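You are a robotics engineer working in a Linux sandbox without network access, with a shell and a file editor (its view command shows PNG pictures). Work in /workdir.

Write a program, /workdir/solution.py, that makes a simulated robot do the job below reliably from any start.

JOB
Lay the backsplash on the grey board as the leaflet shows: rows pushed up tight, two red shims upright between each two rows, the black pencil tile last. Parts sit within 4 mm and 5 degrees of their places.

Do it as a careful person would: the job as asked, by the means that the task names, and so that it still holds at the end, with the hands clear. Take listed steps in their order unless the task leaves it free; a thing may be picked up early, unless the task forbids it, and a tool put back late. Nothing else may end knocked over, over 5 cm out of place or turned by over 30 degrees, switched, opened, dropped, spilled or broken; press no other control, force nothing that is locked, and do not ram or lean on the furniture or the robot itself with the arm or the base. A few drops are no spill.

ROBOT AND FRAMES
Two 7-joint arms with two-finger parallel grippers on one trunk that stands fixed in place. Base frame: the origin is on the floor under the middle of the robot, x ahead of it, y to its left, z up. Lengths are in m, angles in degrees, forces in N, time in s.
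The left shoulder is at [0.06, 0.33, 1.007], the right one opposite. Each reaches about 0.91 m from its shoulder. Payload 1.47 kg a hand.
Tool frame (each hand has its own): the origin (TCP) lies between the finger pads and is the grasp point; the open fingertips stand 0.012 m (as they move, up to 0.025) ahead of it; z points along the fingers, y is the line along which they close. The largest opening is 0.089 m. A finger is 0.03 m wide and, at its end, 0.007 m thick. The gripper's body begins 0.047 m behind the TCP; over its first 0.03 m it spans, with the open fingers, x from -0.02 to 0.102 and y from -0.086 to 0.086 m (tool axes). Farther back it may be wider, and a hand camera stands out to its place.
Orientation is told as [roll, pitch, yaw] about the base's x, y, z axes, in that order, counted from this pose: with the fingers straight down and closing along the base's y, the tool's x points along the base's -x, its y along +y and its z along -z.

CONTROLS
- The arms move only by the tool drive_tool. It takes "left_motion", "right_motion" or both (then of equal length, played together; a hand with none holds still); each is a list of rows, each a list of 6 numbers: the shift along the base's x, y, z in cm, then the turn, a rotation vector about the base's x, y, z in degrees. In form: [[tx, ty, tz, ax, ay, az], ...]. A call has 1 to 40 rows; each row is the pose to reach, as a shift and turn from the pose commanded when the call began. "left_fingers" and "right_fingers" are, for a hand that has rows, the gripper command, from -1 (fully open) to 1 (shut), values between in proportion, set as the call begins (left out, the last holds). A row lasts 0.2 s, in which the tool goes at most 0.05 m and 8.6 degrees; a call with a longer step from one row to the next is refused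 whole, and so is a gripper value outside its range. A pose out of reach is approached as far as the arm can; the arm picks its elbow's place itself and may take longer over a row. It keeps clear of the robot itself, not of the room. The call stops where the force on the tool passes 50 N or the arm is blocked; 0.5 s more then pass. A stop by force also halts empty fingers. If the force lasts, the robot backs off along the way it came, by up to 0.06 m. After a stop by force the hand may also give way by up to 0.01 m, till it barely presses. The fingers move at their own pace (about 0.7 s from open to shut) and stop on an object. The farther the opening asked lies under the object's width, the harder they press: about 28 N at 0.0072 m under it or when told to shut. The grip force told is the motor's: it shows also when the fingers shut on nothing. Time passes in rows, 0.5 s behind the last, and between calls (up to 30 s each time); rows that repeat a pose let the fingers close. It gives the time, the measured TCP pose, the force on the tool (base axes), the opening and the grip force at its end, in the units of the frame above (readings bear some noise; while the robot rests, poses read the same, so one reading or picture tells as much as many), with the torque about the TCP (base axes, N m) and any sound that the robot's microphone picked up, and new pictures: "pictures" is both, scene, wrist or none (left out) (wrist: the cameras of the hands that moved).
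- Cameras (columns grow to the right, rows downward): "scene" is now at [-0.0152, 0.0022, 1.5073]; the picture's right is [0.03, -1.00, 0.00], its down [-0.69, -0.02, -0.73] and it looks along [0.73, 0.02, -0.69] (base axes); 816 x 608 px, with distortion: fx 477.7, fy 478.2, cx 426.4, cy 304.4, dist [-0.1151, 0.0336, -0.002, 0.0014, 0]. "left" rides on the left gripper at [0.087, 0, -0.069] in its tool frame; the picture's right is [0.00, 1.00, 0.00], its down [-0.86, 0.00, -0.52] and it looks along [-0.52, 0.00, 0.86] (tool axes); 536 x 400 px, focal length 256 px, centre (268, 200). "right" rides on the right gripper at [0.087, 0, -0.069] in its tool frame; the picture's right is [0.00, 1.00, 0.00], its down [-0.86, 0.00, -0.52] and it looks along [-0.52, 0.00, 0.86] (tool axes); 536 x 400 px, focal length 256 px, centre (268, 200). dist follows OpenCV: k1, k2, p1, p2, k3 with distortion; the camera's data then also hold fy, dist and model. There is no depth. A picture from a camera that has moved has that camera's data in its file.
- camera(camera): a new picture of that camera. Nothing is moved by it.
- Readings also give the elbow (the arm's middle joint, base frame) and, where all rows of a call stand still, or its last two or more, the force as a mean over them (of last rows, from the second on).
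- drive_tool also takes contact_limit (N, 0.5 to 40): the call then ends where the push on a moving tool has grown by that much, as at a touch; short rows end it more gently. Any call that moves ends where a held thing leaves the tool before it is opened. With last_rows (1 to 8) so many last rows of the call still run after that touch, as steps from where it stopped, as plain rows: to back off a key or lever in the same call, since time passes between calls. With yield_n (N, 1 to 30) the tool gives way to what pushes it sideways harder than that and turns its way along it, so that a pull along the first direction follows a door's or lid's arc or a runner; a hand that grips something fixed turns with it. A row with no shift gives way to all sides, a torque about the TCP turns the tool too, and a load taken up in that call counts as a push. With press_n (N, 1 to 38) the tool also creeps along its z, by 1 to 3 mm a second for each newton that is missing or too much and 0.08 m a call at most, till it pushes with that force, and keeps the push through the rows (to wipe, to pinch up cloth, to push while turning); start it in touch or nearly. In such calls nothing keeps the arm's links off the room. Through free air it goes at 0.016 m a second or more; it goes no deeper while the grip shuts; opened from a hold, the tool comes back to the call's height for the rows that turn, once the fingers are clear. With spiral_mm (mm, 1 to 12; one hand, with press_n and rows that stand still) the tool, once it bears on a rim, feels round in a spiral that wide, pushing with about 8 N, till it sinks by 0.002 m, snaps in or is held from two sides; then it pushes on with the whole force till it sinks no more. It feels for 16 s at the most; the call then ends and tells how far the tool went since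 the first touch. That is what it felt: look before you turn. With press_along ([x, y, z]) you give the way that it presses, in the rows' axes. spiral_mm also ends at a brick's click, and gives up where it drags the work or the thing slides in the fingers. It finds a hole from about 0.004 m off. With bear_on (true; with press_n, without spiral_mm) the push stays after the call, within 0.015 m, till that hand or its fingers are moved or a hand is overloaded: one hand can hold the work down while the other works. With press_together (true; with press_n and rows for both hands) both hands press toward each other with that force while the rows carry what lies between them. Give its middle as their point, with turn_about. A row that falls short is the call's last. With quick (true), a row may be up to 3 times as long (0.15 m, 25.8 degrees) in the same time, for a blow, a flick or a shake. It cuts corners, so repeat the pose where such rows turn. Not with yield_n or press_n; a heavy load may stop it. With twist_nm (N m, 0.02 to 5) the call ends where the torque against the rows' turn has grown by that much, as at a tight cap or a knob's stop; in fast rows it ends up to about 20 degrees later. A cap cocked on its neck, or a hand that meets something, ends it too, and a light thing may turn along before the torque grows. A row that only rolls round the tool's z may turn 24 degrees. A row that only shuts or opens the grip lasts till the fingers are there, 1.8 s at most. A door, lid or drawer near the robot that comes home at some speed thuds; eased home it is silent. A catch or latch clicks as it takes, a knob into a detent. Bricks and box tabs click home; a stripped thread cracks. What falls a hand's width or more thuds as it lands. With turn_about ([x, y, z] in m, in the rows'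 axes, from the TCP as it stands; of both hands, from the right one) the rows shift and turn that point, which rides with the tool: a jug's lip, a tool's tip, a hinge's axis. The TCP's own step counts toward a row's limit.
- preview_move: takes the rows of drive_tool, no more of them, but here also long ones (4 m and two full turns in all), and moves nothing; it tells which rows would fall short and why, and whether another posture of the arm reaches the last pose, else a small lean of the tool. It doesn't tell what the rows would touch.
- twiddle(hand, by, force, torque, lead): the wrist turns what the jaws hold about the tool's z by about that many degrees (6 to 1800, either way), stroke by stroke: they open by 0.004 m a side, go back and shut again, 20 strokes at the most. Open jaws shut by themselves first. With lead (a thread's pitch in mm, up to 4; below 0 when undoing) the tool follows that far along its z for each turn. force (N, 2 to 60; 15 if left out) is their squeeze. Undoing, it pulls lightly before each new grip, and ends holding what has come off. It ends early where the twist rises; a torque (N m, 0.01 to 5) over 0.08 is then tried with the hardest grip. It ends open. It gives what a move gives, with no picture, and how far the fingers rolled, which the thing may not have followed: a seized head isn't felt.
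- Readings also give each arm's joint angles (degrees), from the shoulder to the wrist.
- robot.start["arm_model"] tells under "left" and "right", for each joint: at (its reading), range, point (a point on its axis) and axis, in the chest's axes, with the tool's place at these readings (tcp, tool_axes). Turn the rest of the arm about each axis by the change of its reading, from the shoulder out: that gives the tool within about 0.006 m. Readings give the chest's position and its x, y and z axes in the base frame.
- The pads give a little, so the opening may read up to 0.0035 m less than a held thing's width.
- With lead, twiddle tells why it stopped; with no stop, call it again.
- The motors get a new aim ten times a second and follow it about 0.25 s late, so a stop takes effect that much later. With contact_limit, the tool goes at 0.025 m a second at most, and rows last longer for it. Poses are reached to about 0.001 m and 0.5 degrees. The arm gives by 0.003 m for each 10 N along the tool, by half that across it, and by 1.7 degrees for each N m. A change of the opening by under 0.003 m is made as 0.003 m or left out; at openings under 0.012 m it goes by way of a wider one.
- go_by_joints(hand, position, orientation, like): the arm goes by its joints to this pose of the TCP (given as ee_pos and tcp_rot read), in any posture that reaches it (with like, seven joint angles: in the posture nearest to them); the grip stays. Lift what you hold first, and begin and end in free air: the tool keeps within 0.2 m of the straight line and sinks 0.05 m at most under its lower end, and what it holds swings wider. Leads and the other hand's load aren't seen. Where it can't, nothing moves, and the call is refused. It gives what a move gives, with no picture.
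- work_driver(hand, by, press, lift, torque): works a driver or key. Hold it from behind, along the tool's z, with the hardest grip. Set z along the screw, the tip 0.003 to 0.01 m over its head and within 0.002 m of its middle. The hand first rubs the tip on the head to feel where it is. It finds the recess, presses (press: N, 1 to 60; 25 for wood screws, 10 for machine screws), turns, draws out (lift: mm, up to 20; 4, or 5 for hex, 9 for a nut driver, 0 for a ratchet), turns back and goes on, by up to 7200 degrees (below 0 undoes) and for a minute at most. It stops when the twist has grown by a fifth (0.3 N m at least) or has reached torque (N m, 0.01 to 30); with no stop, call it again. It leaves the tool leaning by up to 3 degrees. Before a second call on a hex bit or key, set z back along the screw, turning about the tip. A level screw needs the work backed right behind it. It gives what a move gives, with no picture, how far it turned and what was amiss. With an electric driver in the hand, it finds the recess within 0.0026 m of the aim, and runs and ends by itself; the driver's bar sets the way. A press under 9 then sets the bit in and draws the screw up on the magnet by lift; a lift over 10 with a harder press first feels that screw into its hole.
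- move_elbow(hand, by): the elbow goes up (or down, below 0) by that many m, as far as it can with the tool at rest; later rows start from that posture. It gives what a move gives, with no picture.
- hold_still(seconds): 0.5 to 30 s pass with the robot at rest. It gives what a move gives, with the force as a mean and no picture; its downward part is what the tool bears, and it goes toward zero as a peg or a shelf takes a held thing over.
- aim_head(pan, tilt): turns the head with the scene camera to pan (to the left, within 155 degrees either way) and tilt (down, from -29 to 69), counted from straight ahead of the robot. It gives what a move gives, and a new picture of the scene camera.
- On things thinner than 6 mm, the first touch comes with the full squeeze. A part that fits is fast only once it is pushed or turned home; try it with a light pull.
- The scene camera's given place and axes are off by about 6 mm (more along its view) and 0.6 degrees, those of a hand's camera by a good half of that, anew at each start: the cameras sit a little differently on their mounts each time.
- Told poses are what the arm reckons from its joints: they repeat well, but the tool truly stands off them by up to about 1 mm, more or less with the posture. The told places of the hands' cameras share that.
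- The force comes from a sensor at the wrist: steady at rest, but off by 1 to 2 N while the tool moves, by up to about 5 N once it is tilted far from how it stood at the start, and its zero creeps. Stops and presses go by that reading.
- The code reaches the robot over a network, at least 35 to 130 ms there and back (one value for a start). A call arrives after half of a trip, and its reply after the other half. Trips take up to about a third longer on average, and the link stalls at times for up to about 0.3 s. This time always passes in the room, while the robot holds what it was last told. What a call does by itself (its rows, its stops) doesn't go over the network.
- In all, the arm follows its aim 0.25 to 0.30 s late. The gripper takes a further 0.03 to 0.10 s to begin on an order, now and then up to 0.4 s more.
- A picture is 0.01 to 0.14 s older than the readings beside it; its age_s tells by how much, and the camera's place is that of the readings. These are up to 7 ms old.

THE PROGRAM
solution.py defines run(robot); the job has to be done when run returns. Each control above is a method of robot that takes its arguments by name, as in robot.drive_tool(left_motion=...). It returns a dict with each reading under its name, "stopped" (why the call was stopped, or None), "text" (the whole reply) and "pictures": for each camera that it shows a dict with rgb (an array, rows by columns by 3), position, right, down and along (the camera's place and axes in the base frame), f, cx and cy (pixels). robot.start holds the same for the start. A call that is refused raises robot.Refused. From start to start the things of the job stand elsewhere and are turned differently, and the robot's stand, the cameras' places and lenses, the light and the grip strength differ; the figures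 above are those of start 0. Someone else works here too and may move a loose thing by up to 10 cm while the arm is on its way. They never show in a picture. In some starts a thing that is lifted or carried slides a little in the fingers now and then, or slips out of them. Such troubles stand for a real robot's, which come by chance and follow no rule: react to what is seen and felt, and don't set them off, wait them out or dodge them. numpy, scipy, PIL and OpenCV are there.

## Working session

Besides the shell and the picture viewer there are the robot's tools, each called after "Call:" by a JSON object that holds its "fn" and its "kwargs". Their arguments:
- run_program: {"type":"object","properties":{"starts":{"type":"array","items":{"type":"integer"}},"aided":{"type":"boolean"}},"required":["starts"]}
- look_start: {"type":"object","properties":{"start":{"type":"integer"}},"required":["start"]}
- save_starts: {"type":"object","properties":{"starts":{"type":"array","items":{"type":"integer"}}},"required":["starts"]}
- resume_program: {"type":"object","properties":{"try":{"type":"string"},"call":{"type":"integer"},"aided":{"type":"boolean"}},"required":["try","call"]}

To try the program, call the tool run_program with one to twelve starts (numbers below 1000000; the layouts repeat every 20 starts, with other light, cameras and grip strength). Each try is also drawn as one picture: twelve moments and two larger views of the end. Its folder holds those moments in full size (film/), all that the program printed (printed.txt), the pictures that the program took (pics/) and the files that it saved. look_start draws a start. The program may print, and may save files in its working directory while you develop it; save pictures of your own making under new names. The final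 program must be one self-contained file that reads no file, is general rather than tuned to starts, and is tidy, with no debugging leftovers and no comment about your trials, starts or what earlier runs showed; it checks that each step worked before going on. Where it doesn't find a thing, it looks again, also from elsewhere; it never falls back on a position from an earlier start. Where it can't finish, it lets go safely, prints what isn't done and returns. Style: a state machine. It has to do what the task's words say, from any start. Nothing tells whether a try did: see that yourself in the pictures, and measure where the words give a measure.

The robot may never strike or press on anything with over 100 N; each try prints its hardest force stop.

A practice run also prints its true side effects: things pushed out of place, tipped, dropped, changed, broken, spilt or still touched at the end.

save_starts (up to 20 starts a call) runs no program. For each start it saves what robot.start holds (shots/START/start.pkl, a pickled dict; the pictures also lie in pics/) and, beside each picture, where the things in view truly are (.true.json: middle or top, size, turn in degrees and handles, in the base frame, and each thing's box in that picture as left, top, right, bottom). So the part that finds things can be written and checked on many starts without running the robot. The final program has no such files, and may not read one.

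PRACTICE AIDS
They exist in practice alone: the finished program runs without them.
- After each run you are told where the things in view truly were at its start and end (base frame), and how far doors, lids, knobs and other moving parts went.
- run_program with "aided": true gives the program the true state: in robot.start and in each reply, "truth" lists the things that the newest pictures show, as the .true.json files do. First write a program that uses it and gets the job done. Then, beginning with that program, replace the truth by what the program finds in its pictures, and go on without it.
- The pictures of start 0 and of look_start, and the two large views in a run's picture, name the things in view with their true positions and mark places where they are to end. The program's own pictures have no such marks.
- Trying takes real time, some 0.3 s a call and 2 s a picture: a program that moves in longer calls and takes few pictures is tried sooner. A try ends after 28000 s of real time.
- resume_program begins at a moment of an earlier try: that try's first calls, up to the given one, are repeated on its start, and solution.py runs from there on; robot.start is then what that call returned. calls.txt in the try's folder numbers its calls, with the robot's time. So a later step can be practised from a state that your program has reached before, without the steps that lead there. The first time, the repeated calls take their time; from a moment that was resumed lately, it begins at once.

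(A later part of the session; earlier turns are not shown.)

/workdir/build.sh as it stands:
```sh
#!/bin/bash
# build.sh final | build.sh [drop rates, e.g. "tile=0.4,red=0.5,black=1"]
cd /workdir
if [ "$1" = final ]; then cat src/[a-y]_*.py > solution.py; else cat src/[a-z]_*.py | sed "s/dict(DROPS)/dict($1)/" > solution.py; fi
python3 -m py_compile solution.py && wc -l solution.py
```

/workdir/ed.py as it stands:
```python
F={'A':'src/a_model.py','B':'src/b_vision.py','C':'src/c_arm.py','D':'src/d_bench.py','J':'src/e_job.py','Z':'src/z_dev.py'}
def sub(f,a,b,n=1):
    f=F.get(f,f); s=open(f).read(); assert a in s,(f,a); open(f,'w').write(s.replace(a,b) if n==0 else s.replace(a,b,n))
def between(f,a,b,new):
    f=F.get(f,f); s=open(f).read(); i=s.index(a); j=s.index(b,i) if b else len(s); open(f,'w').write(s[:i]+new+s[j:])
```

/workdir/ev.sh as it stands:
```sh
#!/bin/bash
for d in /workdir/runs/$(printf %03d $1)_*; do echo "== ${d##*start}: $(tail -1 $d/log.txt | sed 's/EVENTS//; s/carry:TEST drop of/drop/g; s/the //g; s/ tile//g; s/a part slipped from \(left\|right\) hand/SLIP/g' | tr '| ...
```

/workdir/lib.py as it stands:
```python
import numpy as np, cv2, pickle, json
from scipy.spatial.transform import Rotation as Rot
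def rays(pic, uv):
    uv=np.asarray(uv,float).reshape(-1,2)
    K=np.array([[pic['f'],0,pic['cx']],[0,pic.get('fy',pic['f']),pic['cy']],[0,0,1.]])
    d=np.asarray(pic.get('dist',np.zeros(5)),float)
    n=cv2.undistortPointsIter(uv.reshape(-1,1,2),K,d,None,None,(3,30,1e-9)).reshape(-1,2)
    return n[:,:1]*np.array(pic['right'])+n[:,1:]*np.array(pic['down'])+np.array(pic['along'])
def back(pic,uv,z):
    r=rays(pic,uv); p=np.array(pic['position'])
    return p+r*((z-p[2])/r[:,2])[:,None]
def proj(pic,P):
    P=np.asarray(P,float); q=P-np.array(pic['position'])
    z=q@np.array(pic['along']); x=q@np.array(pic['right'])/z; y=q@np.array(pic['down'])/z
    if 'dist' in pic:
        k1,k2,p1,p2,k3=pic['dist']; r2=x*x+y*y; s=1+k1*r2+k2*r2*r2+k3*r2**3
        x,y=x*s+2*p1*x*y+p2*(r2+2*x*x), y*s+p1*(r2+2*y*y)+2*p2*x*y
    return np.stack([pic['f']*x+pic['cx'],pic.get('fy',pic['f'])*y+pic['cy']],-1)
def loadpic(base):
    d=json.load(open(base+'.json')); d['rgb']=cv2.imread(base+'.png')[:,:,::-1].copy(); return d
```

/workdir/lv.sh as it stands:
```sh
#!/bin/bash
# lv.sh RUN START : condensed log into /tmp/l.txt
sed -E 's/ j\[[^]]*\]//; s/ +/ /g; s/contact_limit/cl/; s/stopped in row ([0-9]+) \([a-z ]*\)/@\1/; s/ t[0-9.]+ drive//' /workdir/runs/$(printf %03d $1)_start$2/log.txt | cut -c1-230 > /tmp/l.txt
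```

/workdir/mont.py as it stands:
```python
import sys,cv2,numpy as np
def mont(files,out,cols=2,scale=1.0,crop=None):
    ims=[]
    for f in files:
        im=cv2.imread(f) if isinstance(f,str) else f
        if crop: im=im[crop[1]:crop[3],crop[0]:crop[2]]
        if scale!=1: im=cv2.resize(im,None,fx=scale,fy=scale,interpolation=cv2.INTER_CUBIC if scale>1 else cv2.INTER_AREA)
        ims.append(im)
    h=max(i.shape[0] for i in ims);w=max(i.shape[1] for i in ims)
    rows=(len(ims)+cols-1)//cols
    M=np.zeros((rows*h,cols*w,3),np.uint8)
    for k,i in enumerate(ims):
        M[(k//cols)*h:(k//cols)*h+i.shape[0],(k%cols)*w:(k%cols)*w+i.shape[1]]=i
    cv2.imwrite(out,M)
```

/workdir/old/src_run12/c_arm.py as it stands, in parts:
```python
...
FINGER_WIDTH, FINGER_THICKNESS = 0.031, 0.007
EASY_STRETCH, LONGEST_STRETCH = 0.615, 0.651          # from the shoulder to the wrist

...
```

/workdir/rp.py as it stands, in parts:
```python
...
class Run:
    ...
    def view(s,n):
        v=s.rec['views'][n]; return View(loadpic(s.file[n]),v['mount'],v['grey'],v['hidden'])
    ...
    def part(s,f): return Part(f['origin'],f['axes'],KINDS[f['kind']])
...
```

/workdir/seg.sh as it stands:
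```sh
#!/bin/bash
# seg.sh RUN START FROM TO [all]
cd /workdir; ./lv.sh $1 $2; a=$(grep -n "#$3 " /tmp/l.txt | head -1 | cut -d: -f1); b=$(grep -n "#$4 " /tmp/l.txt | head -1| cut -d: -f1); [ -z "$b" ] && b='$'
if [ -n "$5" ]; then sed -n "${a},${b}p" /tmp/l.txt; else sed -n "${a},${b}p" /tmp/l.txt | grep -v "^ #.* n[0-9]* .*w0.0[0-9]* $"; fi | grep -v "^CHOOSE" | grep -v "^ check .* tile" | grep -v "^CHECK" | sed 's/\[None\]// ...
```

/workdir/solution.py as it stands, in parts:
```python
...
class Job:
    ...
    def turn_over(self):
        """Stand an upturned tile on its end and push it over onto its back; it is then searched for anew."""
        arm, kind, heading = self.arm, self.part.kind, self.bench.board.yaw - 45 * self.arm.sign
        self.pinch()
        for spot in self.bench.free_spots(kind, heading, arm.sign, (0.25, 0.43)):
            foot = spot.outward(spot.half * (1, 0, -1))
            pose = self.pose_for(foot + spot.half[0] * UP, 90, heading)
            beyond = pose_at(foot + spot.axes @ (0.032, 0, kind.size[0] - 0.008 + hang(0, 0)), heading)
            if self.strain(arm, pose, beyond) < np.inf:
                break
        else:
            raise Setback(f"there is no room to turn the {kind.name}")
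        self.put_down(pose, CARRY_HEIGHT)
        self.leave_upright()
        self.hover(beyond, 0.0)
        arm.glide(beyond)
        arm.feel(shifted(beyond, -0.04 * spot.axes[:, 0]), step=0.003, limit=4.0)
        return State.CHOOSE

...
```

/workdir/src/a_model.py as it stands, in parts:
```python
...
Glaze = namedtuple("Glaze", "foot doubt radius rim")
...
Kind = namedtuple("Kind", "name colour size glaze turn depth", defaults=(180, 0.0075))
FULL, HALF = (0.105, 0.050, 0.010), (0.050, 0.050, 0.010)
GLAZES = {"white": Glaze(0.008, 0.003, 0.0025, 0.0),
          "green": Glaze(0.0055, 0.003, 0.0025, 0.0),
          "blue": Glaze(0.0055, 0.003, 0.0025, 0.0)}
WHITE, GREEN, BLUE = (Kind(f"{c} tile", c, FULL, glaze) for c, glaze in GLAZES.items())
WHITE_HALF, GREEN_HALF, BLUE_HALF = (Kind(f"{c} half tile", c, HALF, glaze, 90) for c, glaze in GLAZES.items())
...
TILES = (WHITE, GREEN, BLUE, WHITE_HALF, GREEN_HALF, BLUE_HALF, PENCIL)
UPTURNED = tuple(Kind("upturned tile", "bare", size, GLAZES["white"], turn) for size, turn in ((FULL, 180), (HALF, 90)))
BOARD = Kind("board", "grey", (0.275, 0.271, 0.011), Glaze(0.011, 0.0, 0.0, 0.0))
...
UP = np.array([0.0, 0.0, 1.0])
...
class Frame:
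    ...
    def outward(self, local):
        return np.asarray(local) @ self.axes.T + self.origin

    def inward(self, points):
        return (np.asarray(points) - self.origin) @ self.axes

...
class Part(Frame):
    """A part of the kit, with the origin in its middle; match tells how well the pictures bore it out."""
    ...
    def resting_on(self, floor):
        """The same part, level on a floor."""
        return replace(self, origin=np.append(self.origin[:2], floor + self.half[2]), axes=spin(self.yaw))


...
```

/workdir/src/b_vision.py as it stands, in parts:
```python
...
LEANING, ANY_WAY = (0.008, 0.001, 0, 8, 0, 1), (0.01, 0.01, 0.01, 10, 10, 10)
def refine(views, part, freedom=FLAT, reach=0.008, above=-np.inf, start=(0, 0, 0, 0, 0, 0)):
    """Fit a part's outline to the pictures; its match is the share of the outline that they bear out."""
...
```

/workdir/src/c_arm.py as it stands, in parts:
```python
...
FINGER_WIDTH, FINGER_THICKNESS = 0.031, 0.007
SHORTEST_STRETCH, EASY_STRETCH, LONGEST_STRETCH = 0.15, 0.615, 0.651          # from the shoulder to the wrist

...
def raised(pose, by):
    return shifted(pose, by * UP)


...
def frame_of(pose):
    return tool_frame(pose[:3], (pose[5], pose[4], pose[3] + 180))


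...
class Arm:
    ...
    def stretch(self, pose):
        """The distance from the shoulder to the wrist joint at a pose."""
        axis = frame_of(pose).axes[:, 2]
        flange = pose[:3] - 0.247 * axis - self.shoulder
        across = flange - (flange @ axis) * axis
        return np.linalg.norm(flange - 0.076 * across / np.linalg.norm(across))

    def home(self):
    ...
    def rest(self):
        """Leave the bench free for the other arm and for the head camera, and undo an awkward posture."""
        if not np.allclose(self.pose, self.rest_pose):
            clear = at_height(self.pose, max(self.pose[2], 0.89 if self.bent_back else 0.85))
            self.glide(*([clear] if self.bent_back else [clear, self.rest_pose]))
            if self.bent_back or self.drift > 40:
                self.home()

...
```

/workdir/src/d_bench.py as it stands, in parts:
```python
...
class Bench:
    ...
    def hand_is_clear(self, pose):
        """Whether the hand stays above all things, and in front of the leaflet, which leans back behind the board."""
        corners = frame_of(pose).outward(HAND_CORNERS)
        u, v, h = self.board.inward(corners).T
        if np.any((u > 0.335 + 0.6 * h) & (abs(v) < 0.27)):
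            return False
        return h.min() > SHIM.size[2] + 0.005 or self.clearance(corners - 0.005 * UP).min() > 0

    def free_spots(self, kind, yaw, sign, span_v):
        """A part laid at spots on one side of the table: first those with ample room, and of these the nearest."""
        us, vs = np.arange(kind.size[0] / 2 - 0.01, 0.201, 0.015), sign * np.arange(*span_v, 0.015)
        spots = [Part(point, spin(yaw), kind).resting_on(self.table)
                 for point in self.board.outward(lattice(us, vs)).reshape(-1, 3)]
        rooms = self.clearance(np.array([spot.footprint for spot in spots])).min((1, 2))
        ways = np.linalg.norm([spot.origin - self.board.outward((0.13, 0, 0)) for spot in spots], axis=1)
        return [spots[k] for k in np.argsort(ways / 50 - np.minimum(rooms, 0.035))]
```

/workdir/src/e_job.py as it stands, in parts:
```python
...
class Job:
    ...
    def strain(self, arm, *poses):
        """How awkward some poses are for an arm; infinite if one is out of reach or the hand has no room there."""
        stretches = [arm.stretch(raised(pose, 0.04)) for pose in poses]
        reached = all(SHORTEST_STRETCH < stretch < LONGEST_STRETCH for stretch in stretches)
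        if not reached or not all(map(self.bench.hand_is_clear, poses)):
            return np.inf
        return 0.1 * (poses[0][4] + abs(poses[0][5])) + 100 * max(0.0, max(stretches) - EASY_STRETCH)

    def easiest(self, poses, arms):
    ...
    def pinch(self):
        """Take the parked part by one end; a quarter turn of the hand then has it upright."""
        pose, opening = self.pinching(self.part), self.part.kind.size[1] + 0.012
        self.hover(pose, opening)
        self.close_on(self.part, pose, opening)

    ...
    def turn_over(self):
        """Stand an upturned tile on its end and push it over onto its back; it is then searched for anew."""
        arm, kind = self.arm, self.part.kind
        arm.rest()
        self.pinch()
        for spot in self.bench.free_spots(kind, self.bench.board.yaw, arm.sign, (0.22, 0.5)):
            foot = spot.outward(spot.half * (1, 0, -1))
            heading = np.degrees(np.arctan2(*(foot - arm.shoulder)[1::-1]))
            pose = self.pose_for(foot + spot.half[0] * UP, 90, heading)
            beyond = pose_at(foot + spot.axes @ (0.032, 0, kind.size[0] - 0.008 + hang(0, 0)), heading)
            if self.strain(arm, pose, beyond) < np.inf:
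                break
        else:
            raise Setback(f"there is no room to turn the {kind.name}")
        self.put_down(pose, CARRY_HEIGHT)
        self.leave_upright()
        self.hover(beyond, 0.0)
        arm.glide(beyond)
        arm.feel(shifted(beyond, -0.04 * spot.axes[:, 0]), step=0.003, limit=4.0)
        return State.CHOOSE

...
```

```bash
cd /workdir && python3 - <<'E'
from ed import *
sub('J','''        arm, kind = self.arm, self.part.kind
        arm.rest()
        self.pinch()
        for spot in self.bench.free_spots(kind, self.bench.board.yaw, arm.sign, (0.22, 0.5)):
            foot = spot.outward(spot.half * (1, 0, -1))
            heading = np.degrees(np.arctan2(*(foot - arm.shoulder)[1::-1]))
''','''        arm, kind, heading = self.arm, self.part.kind, self.bench.board.yaw
        arm.rest()
        self.pinch()
        for spot in self.bench.free_spots(kind, heading, arm.sign, (0.22, 0.47)):
            foot = spot.outward(spot.half * (1, 0, -1))
''')
sub('J','''        stretches = [arm.stretch(raised(pose, 0.04)) for pose in poses]
        reached = all(SHORTEST_STRETCH < stretch < LONGEST_STRETCH for stretch in stretches)
        if not reached or not all(map(self.bench.hand_is_clear, poses)):
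            return np.inf
        return 0.1 * (poses[0][4] + abs(poses[0][5])) + 100 * max(0.0, max(stretches) - EASY_STRETCH)
''','''        if not all(arm.reaches(pose) and self.bench.hand_is_clear(pose) for pose in poses):
            return np.inf
        return 0.1 * (poses[0][4] + abs(poses[0][5])) + 100 * max(0.0, max(map(arm.stretch, poses)) - EASY_STRETCH)
''')
sub('C','''        """The distance from the shoulder to the wrist joint at a pose."""
        axis = frame_of(pose).axes[:, 2]
        flange = pose[:3] - 0.247 * axis - self.shoulder
        across = flange - (flange @ axis) * axis
        return np.linalg.norm(flange - 0.076 * across / np.linalg.norm(across))
''','''        """The distance from the shoulder to the wrist joint when the tool is a little above a pose."""
        axis = frame_of(pose).axes[:, 2]
        flange = pose[:3] + 0.04 * UP - 0.247 * axis - self.shoulder
        across = flange - (flange @ axis) * axis
        return np.linalg.norm(flange - 0.076 * across / np.linalg.norm(across))

    def reaches(self, pose):
        """Whether a pose is in reach; a hand that leans far back needs more distance from the shoulder."""
        return np.interp(pose[4], (28, 65), (0.15, 0.235)) < self.stretch(pose) < LONGEST_STRETCH
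''')
sub('C','SHORTEST_STRETCH, EASY_STRETCH, LONGEST_STRETCH = 0.15, 0.615, 0.651          # from','EASY_STRETCH, LONGEST_STRETCH = 0.615, 0.651          # from')
sub('D','np.arange(kind.size[0] / 2 - 0.01, 0.201, 0.015)','np.arange(0.21, kind.size[0] / 2 - 0.011, -0.015)')
E
./build.sh "red=1,flip=0.25"; ./seg.sh 20 4 62 150 | cut -c1-170
```

```text
1799 solution.py
 #64 l n14 [131.6 373.2 56.2] rot[ 0. -0.1 134.9] F[-0.3 0.3 0. ] w0.0000 cl=4.0 
SEEK 
 #66 camera
 #67 l n11 [138.8 383.2 99.9] rot[ -0.1 -0.4 -180. ] F[-0.4 0.3 0.2] w0.0888 PIC 
 TRUE green half tile [117. 387.9 -5.9] 135.0 tilt 180
 #68 l n6 [ 58.7 468.9 99.8] rot[ 0. -0.2 -180. ] F[-0.1 0.1 0. ] w0.0888 PIC 
 #69 l n8 [ 59.1 298.1 100.1] rot[ -0.1 -0.3 -180. ] F[-0.4 0. -0.1] w0.0888 PIC 
 examined [112. 384. 2.] -> ('upturned tile  [115.1 386.8 -6. ] rpy [ 0. 0. -45.4] m0.92', (0.05, 0.05, 0.01)) | TRUE green half tile [117. 387.9 -5.9] y135 t180.0
APPROACH 
 #70 l n10 [115.3 387. 78.1] rot[ -0.1 -0.4 -135.4] F[-0.2 0.1 0. ] w0.0800 PIC 
 TRUE green half tile [117. 387.9 -5.9] 135.0 tilt 180
 seen upturned tile  [115. 386.1 -6. ] rpy [ 0. 0. -45.4] m1.00 ('left', array([44.5, 0. , 0. ]), 0.018)
GRIP 
 #72 l n6 [114.6 386.2 14.3] rot[ -0.1 -0.3 -135.5] F[-0.5 0. 0.4] w0.0609 cl=4.0 
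PARK 
 #74 l n30 [114.9 386. 77.6] rot[ 0.1 -0.2 -140.7] F[-0.2 -0.1 -0.1] w0.0000 @7: the held thing left the tool
 SETBACK a part slipped from the left hand
RECOVER 
SEEK 
 #78 camera
 #79 l n11 [139. 381.5 100.2] rot[ 0.2 -0.3 179.7] F[-0.3 0.3 0.1] w0.0888 PIC 
 TRUE green half tile [116. 385.9 -5.9] 136.0 tilt 180
 #80 l n6 [ 58.5 467.3 99.7] rot[ 0.3 -0.2 179.7] F[ 0.3 0.2 -0.1] w0.0888 PIC 
 #81 l n8 [ 59.2 296.7 100.1] rot[ 0.2 -0.2 179.7] F[0.1 0.3 0. ] w0.0888 PIC 
 examined [112. 382. 2.] -> ('upturned tile  [114.7 385. -4.1] rpy [ -0.6 -0.4 -44.4] m1.00', (0.05, 0.05, 0.01)) | TRUE green half tile [116. 385.9 -5.9] y136 t180.0
APPROACH 
 #82 l n10 [115.1 385.3 78. ] rot[ 0.4 -1. -134.8] F[-0.4 0. 0. ] w0.0800 PIC 
 TRUE green half tile [116. 385.9 -5.9] 136.0 tilt 180
 seen upturned tile  [115. 385.1 -4.1] rpy [ -0.6 -0.4 -44.5] m1.00 ('left', array([45.4, -0.6, 0.4]), 0.018)
GRIP 
 #84 l n6 [114.8 385.4 16.1] rot[ 0.5 -0.8 -134.8] F[-0.1 -0.1 0. ] w0.0609 cl=4.0 
 SETBACK the fingers missed the upturned tile
RECOVER 
SEEK 
 #89 camera
 #90 l n11 [154.4 429.9 99.7] rot[ 0.2 -0.2 179.7] F[-0.4 0.4 0.3] w0.0888 PIC 
 TRUE green half tile [133. 434.9 -5.9] 139.0 tilt 180
 #91 l n6 [ 74.9 515. 100.1] rot[ 0.2 -0.2 179.7] F[-0.1 0.1 0.1] w0.0888 PIC 
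 #92 l n8 [ 74.8 344.9 100.2] rot[ 0.1 -0.2 179.7] F[-0.5 0.1 -0.3] w0.0888 PIC 
 examined [128. 430. 2.] -> ('upturned tile  [132.1 433.7 -4.1] rpy [-0.4 0.4 48.6] m1.00', (0.05, 0.05, 0.01)) | TRUE green half tile [133. 434.9 -5.9] y139 t180.0
APPROACH 
 #93 l n9 [132.7 434.4 77.7] rot[ 0.5 0. 138.6] F[-0.5 -0.3 -0.4] w0.0800 PIC 
 TRUE green half tile [133. 434.9 -5.9] 139.0 tilt 180
 seen upturned tile  [132.5 434.1 -4.1] rpy [-0.4 0.4 48.6] m1.00 ('left', array([-41.4, 0.4, 0.4]), 0.018)
GRIP 
 #95 l n6 [132.4 434.7 17.1] rot[ 0.5 -0.1 138.6] F[-0.3 -0.2 -0.1] w0.0609 cl=4.0 
PARK 
 #99 l n27 [120.3 384.7 20. ] rot[ 0.1 -0.4 89.8] F[-0.2 -0.1 0.3] w0.0500 cl=3.0 @16: TOUCH
TURN_OVER 
 #105 l n6 [119.8 368.2 18.9] rot[ 0.1 -24.9 89.8] F[-0.5 -0.2 -0.5] w0.0615 cl=4.0 
 #109 l n27 [120.3 384. 32.1] rot[ 0.4 64.1 135. ] F[-0.4 -0.9 1.2] w0.0500 cl=3.0 @19: TOUCH
 #114 l n14 [132.1 372.2 55.4] rot[ 0. -0.2 135. ] F[-0.5 -0.3 -0.6] w0.0000 cl=4.0 
SEEK 
 #117 camera
 #118 l n11 [139.2 383.6 99.8] rot[ -0.1 0. -179.8] F[-0.5 -0.3 0.1] w0.0888 PIC 
 TRUE green half tile [116. 387.9 -5.9] -45.0 tilt 0
 #119 l n6 [ 58.7 469.5 99.9] rot[ 0. 0. 179.8] F[-0.7 -0.2 0.2] w0.0888 PIC 
 #120 l n8 [ 59.2 299. 100.1] rot[ -0.1 0. 179.7] F[-0.9 -0.3 -0.2] w0.0888 PIC 
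 examined [112. 384. 2.] -> ('green half tile  [115.3 386.5 -6. ] rpy [ 0. 0. 44.6] m1.00', (0.05, 0.05, 0.01)) | TRUE green half tile [116. 387.9 -5.9] y-45 t0.0
SEEK 
 #122 camera
 #123 r n11 [ 167. -283.6 99.6] rot[ -0.3 0.3 -179.9] F[-0.7 -0.3 0.4] w0.0888 PIC 
 TRUE blue half tile [ 145.9 -285.1 -5.9] -135.0 tilt 180
 #124 r n6 [ 86.9 -198.7 100.2] rot[ -0.3 0.3 -180. ] F[-0.7 -0.4 0.2] w0.0888 PIC 
 #125 r n8 [ 86.2 -368.7 99.8] rot[ -0.3 0.3 -180. ] F[-0.5 -0.3 0.3] w0.0888 PIC 
 examined [ 140. -284. 2.] -> ('upturned tile  [ 145.1 -285.3 -4.2] rpy [-0.2 0.1 45. ] m1.00', (0.05, 0.05, 0.01)) | TRUE blue half tile [ 145.9 -285.1 -5.9] y-135 t180.
APPROACH 
 #126 r n10 [ 145. -285.4 77.6] rot[ -0.2 0.1 -135. ] F[-0.5 -0.5 0.4] w0.0796 PIC 
 TRUE blue half tile [ 145.9 -285.1 -5.9] -135.0 tilt 180
 seen upturned tile  [ 145.6 -285. -4.2] rpy [-0.2 0.1 45.1] m1.00 ('right', array([45. , -0.1, 0.2]), 0.018)
GRIP 
 #128 r n6 [ 145.6 -284.9 16.1] rot[ -0.2 0.1 -135. ] F[-0.6 -0.4 0.3] w0.0609 cl=4.0 
PARK 
 #132 r n27 [ 149.7 -279.9 16.3] rot[ -0.1 0.2 -90.2] F[-0.9 -0.4 0.4] w0.0500 cl=3.0 @18: TOUCH
TURN_OVER 
 #138 r n6 [ 150.2 -263.3 18.9] rot[ -0.3 -24.6 -90. ] F[-0.3 -0.4 0.4] w0.0619 cl=4.0 
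 #142 r n27 [ 150.8 -280.1 31.3] rot[ -0.1 65.5 -134.7] F[-0.5 -0.6 2.1] w0.0500 cl=3.0 @20: TOUCH
 #147 r n14 [ 162. -268.3 55.4] rot[ -0.4 0.4 -135. ] F[-0.6 -0.4 0.3] w0.0000 cl=4.0 
SEEK 
 #150 camera
```

```bash
cd /workdir && cat > /tmp/t.py <<'E'
import sys; sys.path.insert(0,'/workdir')
from rp import *
for d in ('20.4','20.5','17.1','17.3','17.5','17.4'):
    try: R=Run(d)
    except Exception as e: continue
    for e in R.rec.get('examined',[]):
        if e['out'] and e['out'][2]=='upturned tile' and all(n in R.file for n in e['views']):
            vs=[R.view(n) for n in e['views']]; out=[]
            for g in (GLAZES['white'],Glaze(0.005,0.003,0.001,0),Glaze(0.005,0.003,0.0,0),Glaze(0.002,0.003,0.0,0),Glaze(0.008,0.003,0,0)):
                k=UPTURNED[0]._replace(size=e['out'][3],glaze=g)
                p=Part(e['out'][0],e['out'][1],k); q=refine(vs,p,ANY_WAY,0.004); l=refine(vs,p.resting_on(R.board.origin[2]-0.011),reach=0.004)
                out.append('h%.1f m%.2f/%.2f'%(R.board.inward(q.origin)[2]*1000,q.match,l.match))
            print(d,e['views'][0],e['out'][3][0],' | '.join(out))
E
python3 /tmp/t.py
```

```text
20.4 67 0.05 h-4.4 m1.00/0.92 | h-5.0 m1.00/0.95 | h-5.6 m0.96/0.94 | h-5.3 m0.81/0.61 | h-6.0 m1.00/1.00
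20.4 79 0.05 h-4.1 m1.00/0.79 | h-4.8 m0.94/0.83 | h-5.4 m0.92/0.82 | h-5.0 m0.80/0.60 | h-5.8 m1.00/1.00
20.4 90 0.05 h-4.1 m1.00/0.82 | h-4.9 m0.94/0.84 | h-5.6 m0.91/0.83 | h-4.6 m0.78/0.65 | h-5.8 m1.00/1.00
20.4 123 0.05 h-4.2 m1.00/0.85 | h-4.8 m1.00/1.00 | h-5.5 m1.00/0.99 | h-5.0 m0.91/0.67 | h-5.9 m1.00/1.00
20.5 41 0.05 h-4.6 m1.00/1.00 | h-5.2 m1.00/0.98 | h-5.9 m0.99/0.98 | h-6.1 m0.83/0.83 | h-6.2 m1.00/1.00
```

```bash
cd /workdir && python3 - <<'E'
from ed import *
sub('A','''UPTURNED = tuple(Kind("upturned tile", "bare", size, GLAZES["white"], turn) for size, turn in ((FULL, 180), (HALF, 90)))''',
'''UPTURNED = tuple(kind._replace(name="upturned tile", colour="bare", glaze=Glaze(0.008, 0.003, 0.0, 0.0))
                 for kind in (WHITE, WHITE_HALF))''')
E
./build.sh "red=1,flip=0.2"
```

```text
1800 solution.py
```

Call:
{"fn": "run_program", "kwargs": {"starts": [1,4,5,6], "aided": true}}

```text
start 1: the program ran to its end; ended at 2243 s after 897 calls; force stops 0; side effects: none; picture: runs/021_start1/film.png
truly, at the start (base frame, m): white tile middle [0.34, 0.329, 0.745], turned -8.0 degrees; green tile middle [0.321, -0.181, 0.745], turned 0.0 degrees; blue half tile middle [0.417, -0.204, 0.745], turned -88.0 degrees; green half tile middle [0.46, 0.49, 0.745], turned -2.0 degrees; white tile middle [0.483, 0.413, 0.745], turned -2.0 degrees; white tile middle [0.36, 0.538, 0.745], turned 19.0 degrees; tile shim middle [0.615, 0.462, 0.764], turned -90.0 degrees; tile shim middle [0.615, -0.118, 0.764], turned -90.0 degrees; blue tile middle [0.516, -0.289, 0.745], turned 11.0 degrees; white tile middle [0.323, 0.41, 0.745], turned 6.0 degrees; green half tile middle [0.512, -0.203, 0.745], turned 159.0 degrees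; tile shim middle [0.615, 0.4, 0.764], turned -90.0 degrees; tile shim middle [0.615, -0.18, 0.764], turned -90.0 degrees; white half tile middle [0.546, 0.509, 0.745], turned 4.0 degrees; blue tile middle [0.332, -0.292, 0.745], turned 11.0 degrees; white tile middle [0.496, 0.321, 0.745], turned 14.0 degrees
truly, at the end (base frame, m): white tile middle [0.345, 0.192, 0.756], turned -90.0 degrees; green tile middle [0.345, 0.083, 0.756], turned 90.0 degrees; blue half tile middle [0.345, 0.001, 0.756], turned 0.0 degrees; green half tile middle [0.399, 0.22, 0.756], turned -90.0 degrees; white tile middle [0.399, 0.137, 0.756], turned -90.0 degrees; white tile middle [0.508, 0.027, 0.756], turned -90.0 degrees; tile shim middle [0.481, 0.221, 0.771], turned 90.0 degrees; tile shim middle [0.372, 0.001, 0.771], turned 90.0 degrees; blue tile middle [0.453, 0.192, 0.756], turned 90.0 degrees; white tile middle [0.454, 0.082, 0.756], turned -90.0 degrees; green half tile middle [0.453, 0.0, 0.756], turned -90.0 degrees; tile shim middle [0.426, 0.22, 0.771], turned -90.0 degrees; tile shim middle [0.426, 0.001, 0.771], turned 90.0 degrees; white half tile middle [0.508, 0.219, 0.756], turned -90.0 degrees; blue tile middle [0.507, 0.138, 0.756], turned 90.0 degrees; white tile middle [0.399, 0.027, 0.756], turned -90.0 degrees
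The backsplash is laid.
calls 897 t 2242.6 setbacks 13

start 4: the program ran to its end; ended at 1508 s after 608 calls; force stops 0; side effects: none; picture: runs/021_start4/film.png
truly, at the start (base frame, m): white tile middle [0.351, 0.124, 0.745], turned -2.0 degrees; green tile middle [0.347, -0.367, 0.745], turned -21.0 degrees; blue half tile middle [0.47, -0.372, 0.745], turned 5.0 degrees; green half tile middle [0.446, 0.294, 0.745], turned 20.0 degrees; white tile middle [0.499, 0.203, 0.745], turned 2.0 degrees; white tile middle [0.328, 0.315, 0.745], turned -16.0 degrees; tile shim middle [0.615, 0.262, 0.764], turned -90.0 degrees; tile shim middle [0.615, -0.318, 0.764], turned -90.0 degrees; blue tile middle [0.519, -0.504, 0.745], turned 2.0 degrees; white tile middle [0.34, 0.21, 0.745], turned -3.0 degrees; green half tile middle [0.545, -0.422, 0.745], turned -17.0 degrees; tile shim middle [0.615, 0.2, 0.764], turned -90.0 degrees; tile shim middle [0.615, -0.38, 0.764], turned -90.0 degrees; white half tile middle [0.526, 0.282, 0.745], turned 6.0 degrees; blue tile middle [0.372, -0.474, 0.745], turned -8.0 degrees; white tile middle [0.517, 0.095, 0.745], turned 2.0 degrees
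truly, at the end (base frame, m): white tile middle [0.345, -0.009, 0.756], turned -90.0 degrees; green tile middle [0.345, -0.118, 0.756], turned 90.0 degrees; blue half tile middle [0.345, -0.199, 0.756], turned 90.0 degrees; green half tile middle [0.399, 0.02, 0.756], turned -90.0 degrees; white tile middle [0.399, -0.172, 0.756], turned -90.0 degrees; white tile middle [0.453, -0.118, 0.756], turned -90.0 degrees; tile shim middle [0.481, 0.02, 0.771], turned -90.0 degrees; tile shim middle [0.372, -0.2, 0.771], turned -90.0 degrees; blue tile middle [0.507, -0.062, 0.756], turned 90.0 degrees; white tile middle [0.399, -0.065, 0.756], turned -90.0 degrees; green half tile middle [0.453, -0.199, 0.756], turned 90.0 degrees; tile shim middle [0.426, 0.02, 0.771], turned -90.0 degrees; tile shim middle [0.426, -0.2, 0.771], turned -90.0 degrees; white half tile middle [0.508, 0.02, 0.756], turned -90.0 degrees; blue tile middle [0.453, -0.008, 0.756], turned 90.0 degrees; white tile middle [0.508, -0.172, 0.756], turned -90.0 degrees
The backsplash is laid.
calls 608 t 1508.2 setbacks 6

start 5: the program ran to its end; ended at 1926 s after 761 calls; force stops 0; side effects: none; picture: runs/021_start5/film.png
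truly, at the start (base frame, m): white tile middle [0.484, 0.155, 0.745], turned -3.0 degrees; green tile middle [0.497, -0.327, 0.745], turned 153.0 degrees; blue half tile middle [0.609, -0.29, 0.745], turned 3.0 degrees; green half tile middle [0.614, 0.336, 0.745], turned -5.0 degrees; white tile middle [0.63, 0.255, 0.745], turned 12.0 degrees; white tile middle [0.508, 0.388, 0.745], turned -14.0 degrees; tile shim middle [0.765, 0.312, 0.764], turned -90.0 degrees; tile shim middle [0.765, -0.268, 0.764], turned -90.0 degrees; blue tile middle [0.661, -0.45, 0.745], turned -12.0 degrees; white tile middle [0.498, 0.264, 0.745], turned 5.0 degrees; green half tile middle [0.68, -0.359, 0.745], turned -1.0 degrees; tile shim middle [0.765, 0.25, 0.764], turned -90.0 degrees; tile shim middle [0.765, -0.33, 0.764], turned -90.0 degrees; white half tile middle [0.688, 0.354, 0.745], turned -7.0 degrees; blue tile middle [0.521, -0.468, 0.745], turned 19.0 degrees; white tile middle [0.646, 0.163, 0.745], turned 0.0 degrees
truly, at the end (base frame, m): white tile middle [0.548, -0.015, 0.756], turned -90.0 degrees; green tile middle [0.495, -0.067, 0.756], turned -90.0 degrees; blue half tile middle [0.495, -0.15, 0.756], turned 90.0 degrees; green half tile middle [0.549, 0.069, 0.756], turned -90.0 degrees; white tile middle [0.549, -0.123, 0.756], turned -90.0 degrees; white tile middle [0.658, -0.123, 0.756], turned -90.0 degrees; tile shim middle [0.522, 0.07, 0.771], turned -90.0 degrees; tile shim middle [0.522, -0.15, 0.771], turned 90.0 degrees; blue tile middle [0.603, 0.042, 0.756], turned 90.0 degrees; white tile middle [0.602, -0.069, 0.756], turned -90.0 degrees; green half tile middle [0.603, -0.149, 0.756], turned 90.0 degrees; tile shim middle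 [0.576, 0.07, 0.771], turned 90.0 degrees; tile shim middle [0.576, -0.151, 0.771], turned -90.0 degrees; white half tile middle [0.658, 0.069, 0.756], turned -90.0 degrees; blue tile middle [0.657, -0.012, 0.756], turned 90.0 degrees; white tile middle [0.495, 0.04, 0.756], turned -90.0 degrees
The backsplash is laid.
calls 761 t 1926.2 setbacks 10

start 6: the program ran to its end; ended at 1834 s after 705 calls; force stops 0; side effects: none; picture: runs/021_start6/film.png
truly, at the start (base frame, m): white tile middle [0.498, 0.183, 0.745], turned 0.0 degrees; green tile middle [0.517, -0.338, 0.745], turned 2.0 degrees; blue half tile middle [0.616, -0.332, 0.745], turned -83.0 degrees; green half tile middle [0.582, 0.387, 0.745], turned -17.0 degrees; white tile middle [0.667, 0.264, 0.745], turned 4.0 degrees; white tile middle [0.478, 0.379, 0.745], turned -166.0 degrees; tile shim middle [0.765, 0.312, 0.764], turned -90.0 degrees; tile shim middle [0.765, -0.268, 0.764], turned -90.0 degrees; blue tile middle [0.668, -0.436, 0.745], turned 0.0 degrees; white tile middle [0.521, 0.261, 0.745], turned -9.0 degrees; green half tile middle [0.693, -0.337, 0.745], turned -148.0 degrees; tile shim middle [0.765, 0.25, 0.764], turned -90.0 degrees; tile shim middle [0.765, -0.33, 0.764], turned -90.0 degrees; white half tile middle [0.695, 0.366, 0.745], turned 6.0 degrees; blue tile middle [0.539, -0.476, 0.745], turned -25.0 degrees; white tile middle [0.679, 0.166, 0.745], turned -2.0 degrees
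truly, at the end (base frame, m): white tile middle [0.495, 0.041, 0.756], turned -90.0 degrees; green tile middle [0.495, -0.067, 0.756], turned 90.0 degrees; blue half tile middle [0.495, -0.15, 0.756], turned 0.0 degrees; green half tile middle [0.549, 0.068, 0.756], turned -90.0 degrees; white tile middle [0.603, -0.07, 0.756], turned -90.0 degrees; white tile middle [0.658, -0.123, 0.756], turned 90.0 degrees; tile shim middle [0.631, 0.07, 0.771], turned 90.0 degrees; tile shim middle [0.631, -0.151, 0.771], turned 90.0 degrees; blue tile middle [0.657, -0.013, 0.756], turned 90.0 degrees; white tile middle [0.548, -0.014, 0.756], turned -90.0 degrees; green half tile middle [0.603, -0.15, 0.756], turned -90.0 degrees; tile shim middle [0.522, 0.07, 0.771], turned -90.0 degrees; tile shim middle [0.522, -0.15, 0.771], turned -90.0 degrees; white half tile middle [0.658, 0.068, 0.756], turned -90.0 degrees; blue tile middle [0.603, 0.043, 0.756], turned 90.0 degrees; white tile middle [0.549, -0.123, 0.756], turned -90.0 degrees
The backsplash is laid.
calls 705 t 1833.6 setbacks 10
```

```bash
cd /workdir; ./ev.sh 21
```

```text
== 1:  28:PARK|43:TURN_OVER|60:PARK|76:TURN_OVER|140:carry:SLIP|201:drop shim|214:FREE|220:park:SLIP|237:PARK|245:stand_up:left arm fell short of its aim|263:PARK|285:STAND_UP|316:drop shim|(morePARK )| 370:STAND_UP|419:carry:SLIP|442:carry:SLIP|492:drop shim|520:STAND_UP|550:drop shim|601:STAND_UP|612:carry:SLIP|(moreSTAND_UP )| (morecarry:SLIP )| 779:stand_up:left arm fell short of its aim|842:STAND_UP|
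== 4:  28:PARK|44:TURN_OVER|62:PARK|78:TURN_OVER|101:SHIFT|161:SHIFT|203:drop shim|216:SHIFT|229:drop shim|241:FREE|251:PARK|265:STAND_UP|350:drop shim|364:SHIFT|389:drop shim|(moreSHIFT )| 448:FREE|(moredrop shim )| 507:PARK|523:STAND_UP|553:drop shim|
== 5:  21:grip:fingers met something beside flip me|31:PARK|47:TURN_OVER|70:PARK|86:TURN_OVER|108:SHIFT|127:carry:SLIP|218:drop shim|229:grip:fingers missed shim|231:recover:SLIP|246:PARK|262:PARK|275:STAND_UP|304:carry:SLIP|(morePARK )| 333:STAND_UP|344:SHIFT|429:drop shim|459:STAND_UP|489:drop shim|518:STAND_UP|529:SHIFT|616:drop shim|629:SHIFT|(moredrop shim )| (moreSTAND_UP )| 738:FREE|
== 6:  27:PARK|33:turn_over:fingers missed flip me|150:drop shim|157:approach:shim is not where it was|172:PARK|188:PARK|202:STAND_UP|232:drop shim|247:PARK|(morePARK )| 283:STAND_UP|368:drop shim|383:drop shim|412:STAND_UP|(moredrop shim )| 555:STAND_UP|597:FREE|599:approach:shim is not where it was|611:FREE|615:grip:fingers met something beside shim|627:FREE|653:STAND_UP|
```

```bash
cd /workdir; grep -E "^   #(23[7-9]|24[0-9]|25[01]|77[2-9]|78[0-4]) " runs/021_start1/log.txt | sed -E 's/ +/ /g' | cut -c1-200; echo; ./seg.sh 21 5 219 236 all | cut -c1-190; echo; ./seg.sh 21 6 22 36 all | cut -c1-190
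```

```text
 #237 t593.6 drive l n3 uvh[134.8 281. 54.4] rot[-0.1 0.3 90. ] F[-0.3 -0.1 -0.2] w0.0304 j[ 6 4 -15 143 2 33 -100] 
 #238 t598.4 drive l n21 uvh[-21.2 309.6 268.8] rot[ 0. 0.1 179.8] F[-0.3 -0.3 -0.3] w0.0304 j[-16 -45 -4 145 -2 80 -18] 
 #239 t601.8 drive l n14 uvh[249.8 227.2 82.9] rot[ -0.3 28. 179.8] F[-0.3 -0.6 -0.2] w0.0889 j[ -1 10 1 143 1 -1 -2] PIC 
 #240 t606.9 drive l n22 uvh[135.2 266.6 82. ] rot[ 0.1 -24.8 89.9] F[-0.2 -0.3 -0.2] w0.0376 j[-15 2 19 140 -37 46 -58] 
 #241 t608.1 drive l n3 uvh[134.8 266.7 27. ] rot[ 0.1 -24.8 89.9] F[-0.5 -0.2 -0.1] w0.0376 j[-18 11 21 140 -48 41 -48] 
 #242 t611.1 drive l n14 uvh[135. 266.4 17.4] rot[ 0.1 -24.8 89.9] F[-0.5 -0.4 0. ] w0.0376 j[-18 13 20 140 -50 40 -46] contact_limit=4.0 stopped in row 12 (left hand): TOUCH
 #243 t613.0 drive l n4 uvh[135.1 266.7 18.1] rot[ 0. -24.8 89.9] F[-0.7 -0.9 3.5] w0.0258 j[-18 13 20 140 -50 40 -46] 
 #244 t619.5 drive l n29 uvh[268.2 230.4 85.6] rot[ 0.2 65.1 179.1] F[-0.1 -0.9 0. ] w0.0258 j[ 7 13 -9 141 175 39 -176] 
 #245 t620.3 drive l n3 uvh[268.3 230.3 85.8] rot[ 0.2 65.1 179.1] F[-0.1 -0.9 -0.1] w0.0258 j[ 7 13 -9 141 175 39 -176] 
 #246 t624.8 drive l n33 uvh[268.6 229.5 36.5] rot[ 0.1 65.4 178.9] F[-0.2 -0.7 -0.2] w0.0258 j[ 29 25 -28 140 175 48 -166] contact_limit=3.0 stopped in row 19 (left hand): TOUCH
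 #247 t626.4 drive l n4 uvh[268.6 229.7 36.6] rot[ 0.2 64.9 179. ] F[-0.2 -0.8 -0.2] w0.0308 j[ 29 24 -28 140 175 47 -166] 
 #248 t627.8 drive l n4 uvh[268.5 230.3 99.2] rot[ 0.2 65.1 179.1] F[-0.1 -0.7 -0.3] w0.0308 j[ 30 12 -31 141 173 37 -170] 
 #249 t631.2 drive l n14 uvh[-21.2 310.3 269. ] rot[ 0.1 -0.1 -179.9] F[-0.1 -0.3 -0.4] w0.0308 j[ 67 -40 -55 125 148 -82 -155] 
 #250 t635.9 go_by l n0 uvh[-21.5 310.2 268.6] rot[ -0.1 0. 180. ] F[-0.6 -0.3 -0.5] w0.0308 j[-20 -45 0 145 0 80 -20] 
 #251 camera
 #772 t1902.8 drive l n21 uvh[-21.8 310.7 268.4] rot[ -0.1 0.1 -179.8] F[-0.9 -0.4 -1. ] w0.0304 j[ -5 -46 -11 145 -8 80 -11] 
 #773 t1906.2 drive l n14 uvh[249.7 227.7 82.9] rot[ 0.2 27.7 -179.9] F[-0.8 -0.6 -0.8] w0.0885 j[ 4 10 -3 142 14 0 -12] PIC 
 #774 t1911.3 drive l n22 uvh[135.1 267. 82.2] rot[ 0. -25. 89.9] F[-0.7 -0.4 -1.1] w0.0376 j[ -3 2 7 140 -37 46 -58] 
 #775 t1912.5 drive l n3 uvh[135. 267.2 26.8] rot[ 0. -25. 90.] F[-0.9 -0.5 -0.9] w0.0376 j[ -3 11 5 141 -44 39 -50] 
 #776 t1915.4 drive l n14 uvh[135.3 266.9 17.5] rot[ 0. -25. 90.] F[-1. -0.5 -0.5] w0.0376 j[ -3 12 5 140 -46 38 -49] contact_limit=4.0 stopped in row 12 (left hand): TOUCH
 #777 t1917.0 drive l n4 uvh[135.2 266.5 18.2] rot[ -0.1 -25. 90. ] F[-0.4 -0.6 1.3] w0.0258 j[ -3 12 5 140 -46 38 -49] 
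 #778 t1923.6 drive l n29 uvh[268.2 230. 86.4] rot[ 0.8 64.7 179.5] F[-0.8 -0.9 -1.1] w0.0258 j[ 8 13 -9 141 175 38 -175] 
 #779 t1924.4 drive l n3 uvh[268.3 230. 86.5] rot[ 0.8 64.7 179.5] F[-0.8 -0.8 -1.1] w0.0258 j[ 8 13 -9 141 175 38 -175] 
 #780 t1928.9 drive l n33 uvh[268.4 229.1 34. ] rot[ 0.9 64.7 179.5] F[-0.8 -1.1 -1. ] w0.0258 j[ 29 25 -29 140 175 47 -165] contact_limit=3.0 stopped in row 20 (left hand): TOUCH
 #781 t1930.5 drive l n4 uvh[268.5 230.1 34.4] rot[ 0.9 64.7 -180. ] F[-0.6 -0.8 -0.9] w0.0308 j[ 29 25 -29 140 176 47 -165] 
 #782 t1932.0 drive l n4 uvh[267.8 230. 99.8] rot[ 0.9 64.7 -180. ] F[-0.6 -1.1 -1. ] w0.0308 j[ 31 12 -32 141 174 36 -169] 
 #783 t1935.4 drive l n14 uvh[-22.1 310.3 269.3] rot[ -0.4 0.4 179.9] F[-0.6 -0.4 -1.1] w0.0308 j[ 66 -39 -54 126 148 -81 -156] 
 #784 t1940.6 go_by l n0 uvh[-21.6 310.3 269. ] rot[ 0.3 0. -179.9] F[-0.7 -0.6 -1. ] w0.0308 j[-20 -45 -1 145 0 80 -20] 

 #219 r n1 [ 240.9 -203. 99. ] rot[ 0.5 0.3 -89.7] F[0.1 0.2 0.5] w0.0241 
SEEK [shim of row 2 at -110 mm]
 #220 r n19 [-172. -379. 268.9] rot[ 0.6 0. -179.8] F[-0.2 0.1 0.6] w0.0241 
 #221 t562.8 go_by r n0 [-171.5 -379.5 269.1] rot[ 0. 0.1 -179.8] F[0.1 0. 0.5] w0.0241 
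 #222 camera
 #223 r n21 [ 278.3 -108.1 99.6] rot[ -0.1 27.8 -179.6] F[-0.1 0.2 0.5] w0.0888 PIC 
 TRUE tile shim [ 288.9 -109.8 2. ] 174.0 tilt 90
 #224 r n6 [197.8 -23.5 99.9] rot[ -0.1 28. -179.7] F[ 0.2 -0.2 0.5] w0.0888 PIC 
 #225 r n8 [ 198.3 -193.8 99.9] rot[ -0.1 28. -179.7] F[0.3 0.1 0.5] w0.0888 PIC 
 examined [ 293. -108. -0.] -> ('shim  [ 288.8 -108.3 5.7] rpy [ 1.4 -1.6 -6.4] m0.85', (0.0044, 0.04, 0.026)) | TRUE tile shim [ 288.9 -109.8 2. ] y174 t90.0
APPROACH 
 #226 r n6 [ 287.6 -108.7 87.8] rot[ -1.4 11.7 173.6] F[-0.1 -0.1 0.8] w0.0696 PIC 
 TRUE tile shim [ 288.9 -109.8 2. ] 174.0 tilt 90
 seen shim  [ 289.6 -108.4 5.7] rpy [ 1.4 -1.6 -5.8] m0.95 ('right', array([-5.8, 11.6, -1.4]), 0.018)
GRIP 
 #227 r n5 [ 288.3 -109.5 49.4] rot[ -1.4 11.7 174.2] F[0.1 0.1 0.2] w0.0508 
 #228 r n6 [ 288.4 -109.2 38.2] rot[ -1.4 11.7 174.1] F[-0.1 0.2 0.8] w0.0508 cl=4.0 
 #229 r n4 [ 288.8 -108.6 40. ] rot[ -1.5 11.5 174.1] F[ 0.3 -0.1 2.7] w0.0000 
 SETBACK the fingers missed the shim
RECOVER 
 #230 r n4 [ 289.5 -108.9 40.2] rot[ -1.6 11.6 174.1] F[-0.7 -0.4 5.9] w0.0000 
 #231 r n4 [ 287.8 -108.9 88.7] rot[ -1.4 11.6 174.2] F[-0.4 0.6 0.4] w0.0040 @3: the held thing left the tool
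 SETBACK a part slipped from the right hand
RECOVER 
 #232 r n3 [ 288.3 -109. 98.2] rot[ -1.4 11.6 174.2] F[0. 0.2 0.3] w0.0040 
SEEK 
 #233 r n22 [-172.2 -379. 269.1] rot[ -0.2 0.1 -179.9] F[0.3 0.1 0.5] w0.0040 
 #234 camera
 #235 r n22 [281.3 -90.6 100. ] rot[ -0.2 27.7 -179.9] F[0. 0.1 0.3] w0.0884 PIC 
 TRUE tile shim [294. -90.8 2. ] -8.0 tilt 90
 #236 r n6 [201.7 -5.8 100.1] rot[ -0.1 27.8 -179.9] F[0.2 0.2 0.2] w0.0884 PIC 

 #22 r n4 [ 198.4 -395.5 15.1] rot[ -0.2 0.2 179.2] F[-1.7 0. 3.4] w0.0499 
PARK 
 #23 r n22 [ 195.6 -430.6 78.2] rot[ 0.1 0.4 -90.2] F[ 0.5 0. -0.7] w0.0499 
 #24 r n3 [ 194.8 -430. 40. ] rot[ 0.1 0.4 -90.2] F[ 0.3 -0.1 -0.9] w0.0499 
 #25 r n27 [ 195.7 -430.4 15.3] rot[ 0.1 0.4 -90.2] F[0.1 0.5 0.3] w0.0499 cl=3.0 @19: TOUCH
 #26 r n4 [ 194.6 -430.3 15.2] rot[ 0.1 0.4 -90.2] F[0.4 0.2 0.2] w0.0544 
 #27 r n3 [ 195. -429.6 55. ] rot[ 0.1 0.4 -90.2] F[0. 0.1 0.2] w0.0544 
TURN_OVER 
 #28 r n21 [-168.4 -379.5 268.9] rot[ 0.2 0.2 -179.9] F[-0.1 0.1 0. ] w0.0544 
 #29 t89.6 go_by r n0 [-168.7 -379.7 269. ] rot[ 0. 0. 180.] F[0.4 0.2 0.3] w0.0544 
 #30 r n19 [ 194.9 -385.3 81.8] rot[ 0.1 -24.9 -90.4] F[ 0.5 0.6 -0.2] w0.0624 
 #31 r n3 [ 195.1 -385.5 30.1] rot[ 0.1 -24.9 -90.4] F[ 0.8 0.4 -0.2] w0.0624 
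 #32 r n6 [ 195.2 -385.3 19.1] rot[ 0.1 -24.8 -90.4] F[ 0.7 0.7 -0.3] w0.0624 cl=4.0 
 #33 r n4 [ 195.1 -385.3 19. ] rot[ 0.1 -24.8 -90.4] F[ 0.7 1. -0.5] w0.0000 
 SETBACK the fingers missed the flip me
RECOVER 
 #34 r n4 [ 195.1 -385.3 19. ] rot[ 0.1 -24.8 -90.4] F[ 0.9 0.4 -0.5] w0.0040 
 #35 r n4 [ 194.8 -385.6 99.2] rot[ 0.1 -24.8 -90.4] F[ 0.6 0.6 -0.2] w0.0040 
SEEK 
 #36 r n19 [-167.9 -379. 269.7] rot[ 0. -0.2 180. ] F[0.3 0. 0.2] w0.0040 
```

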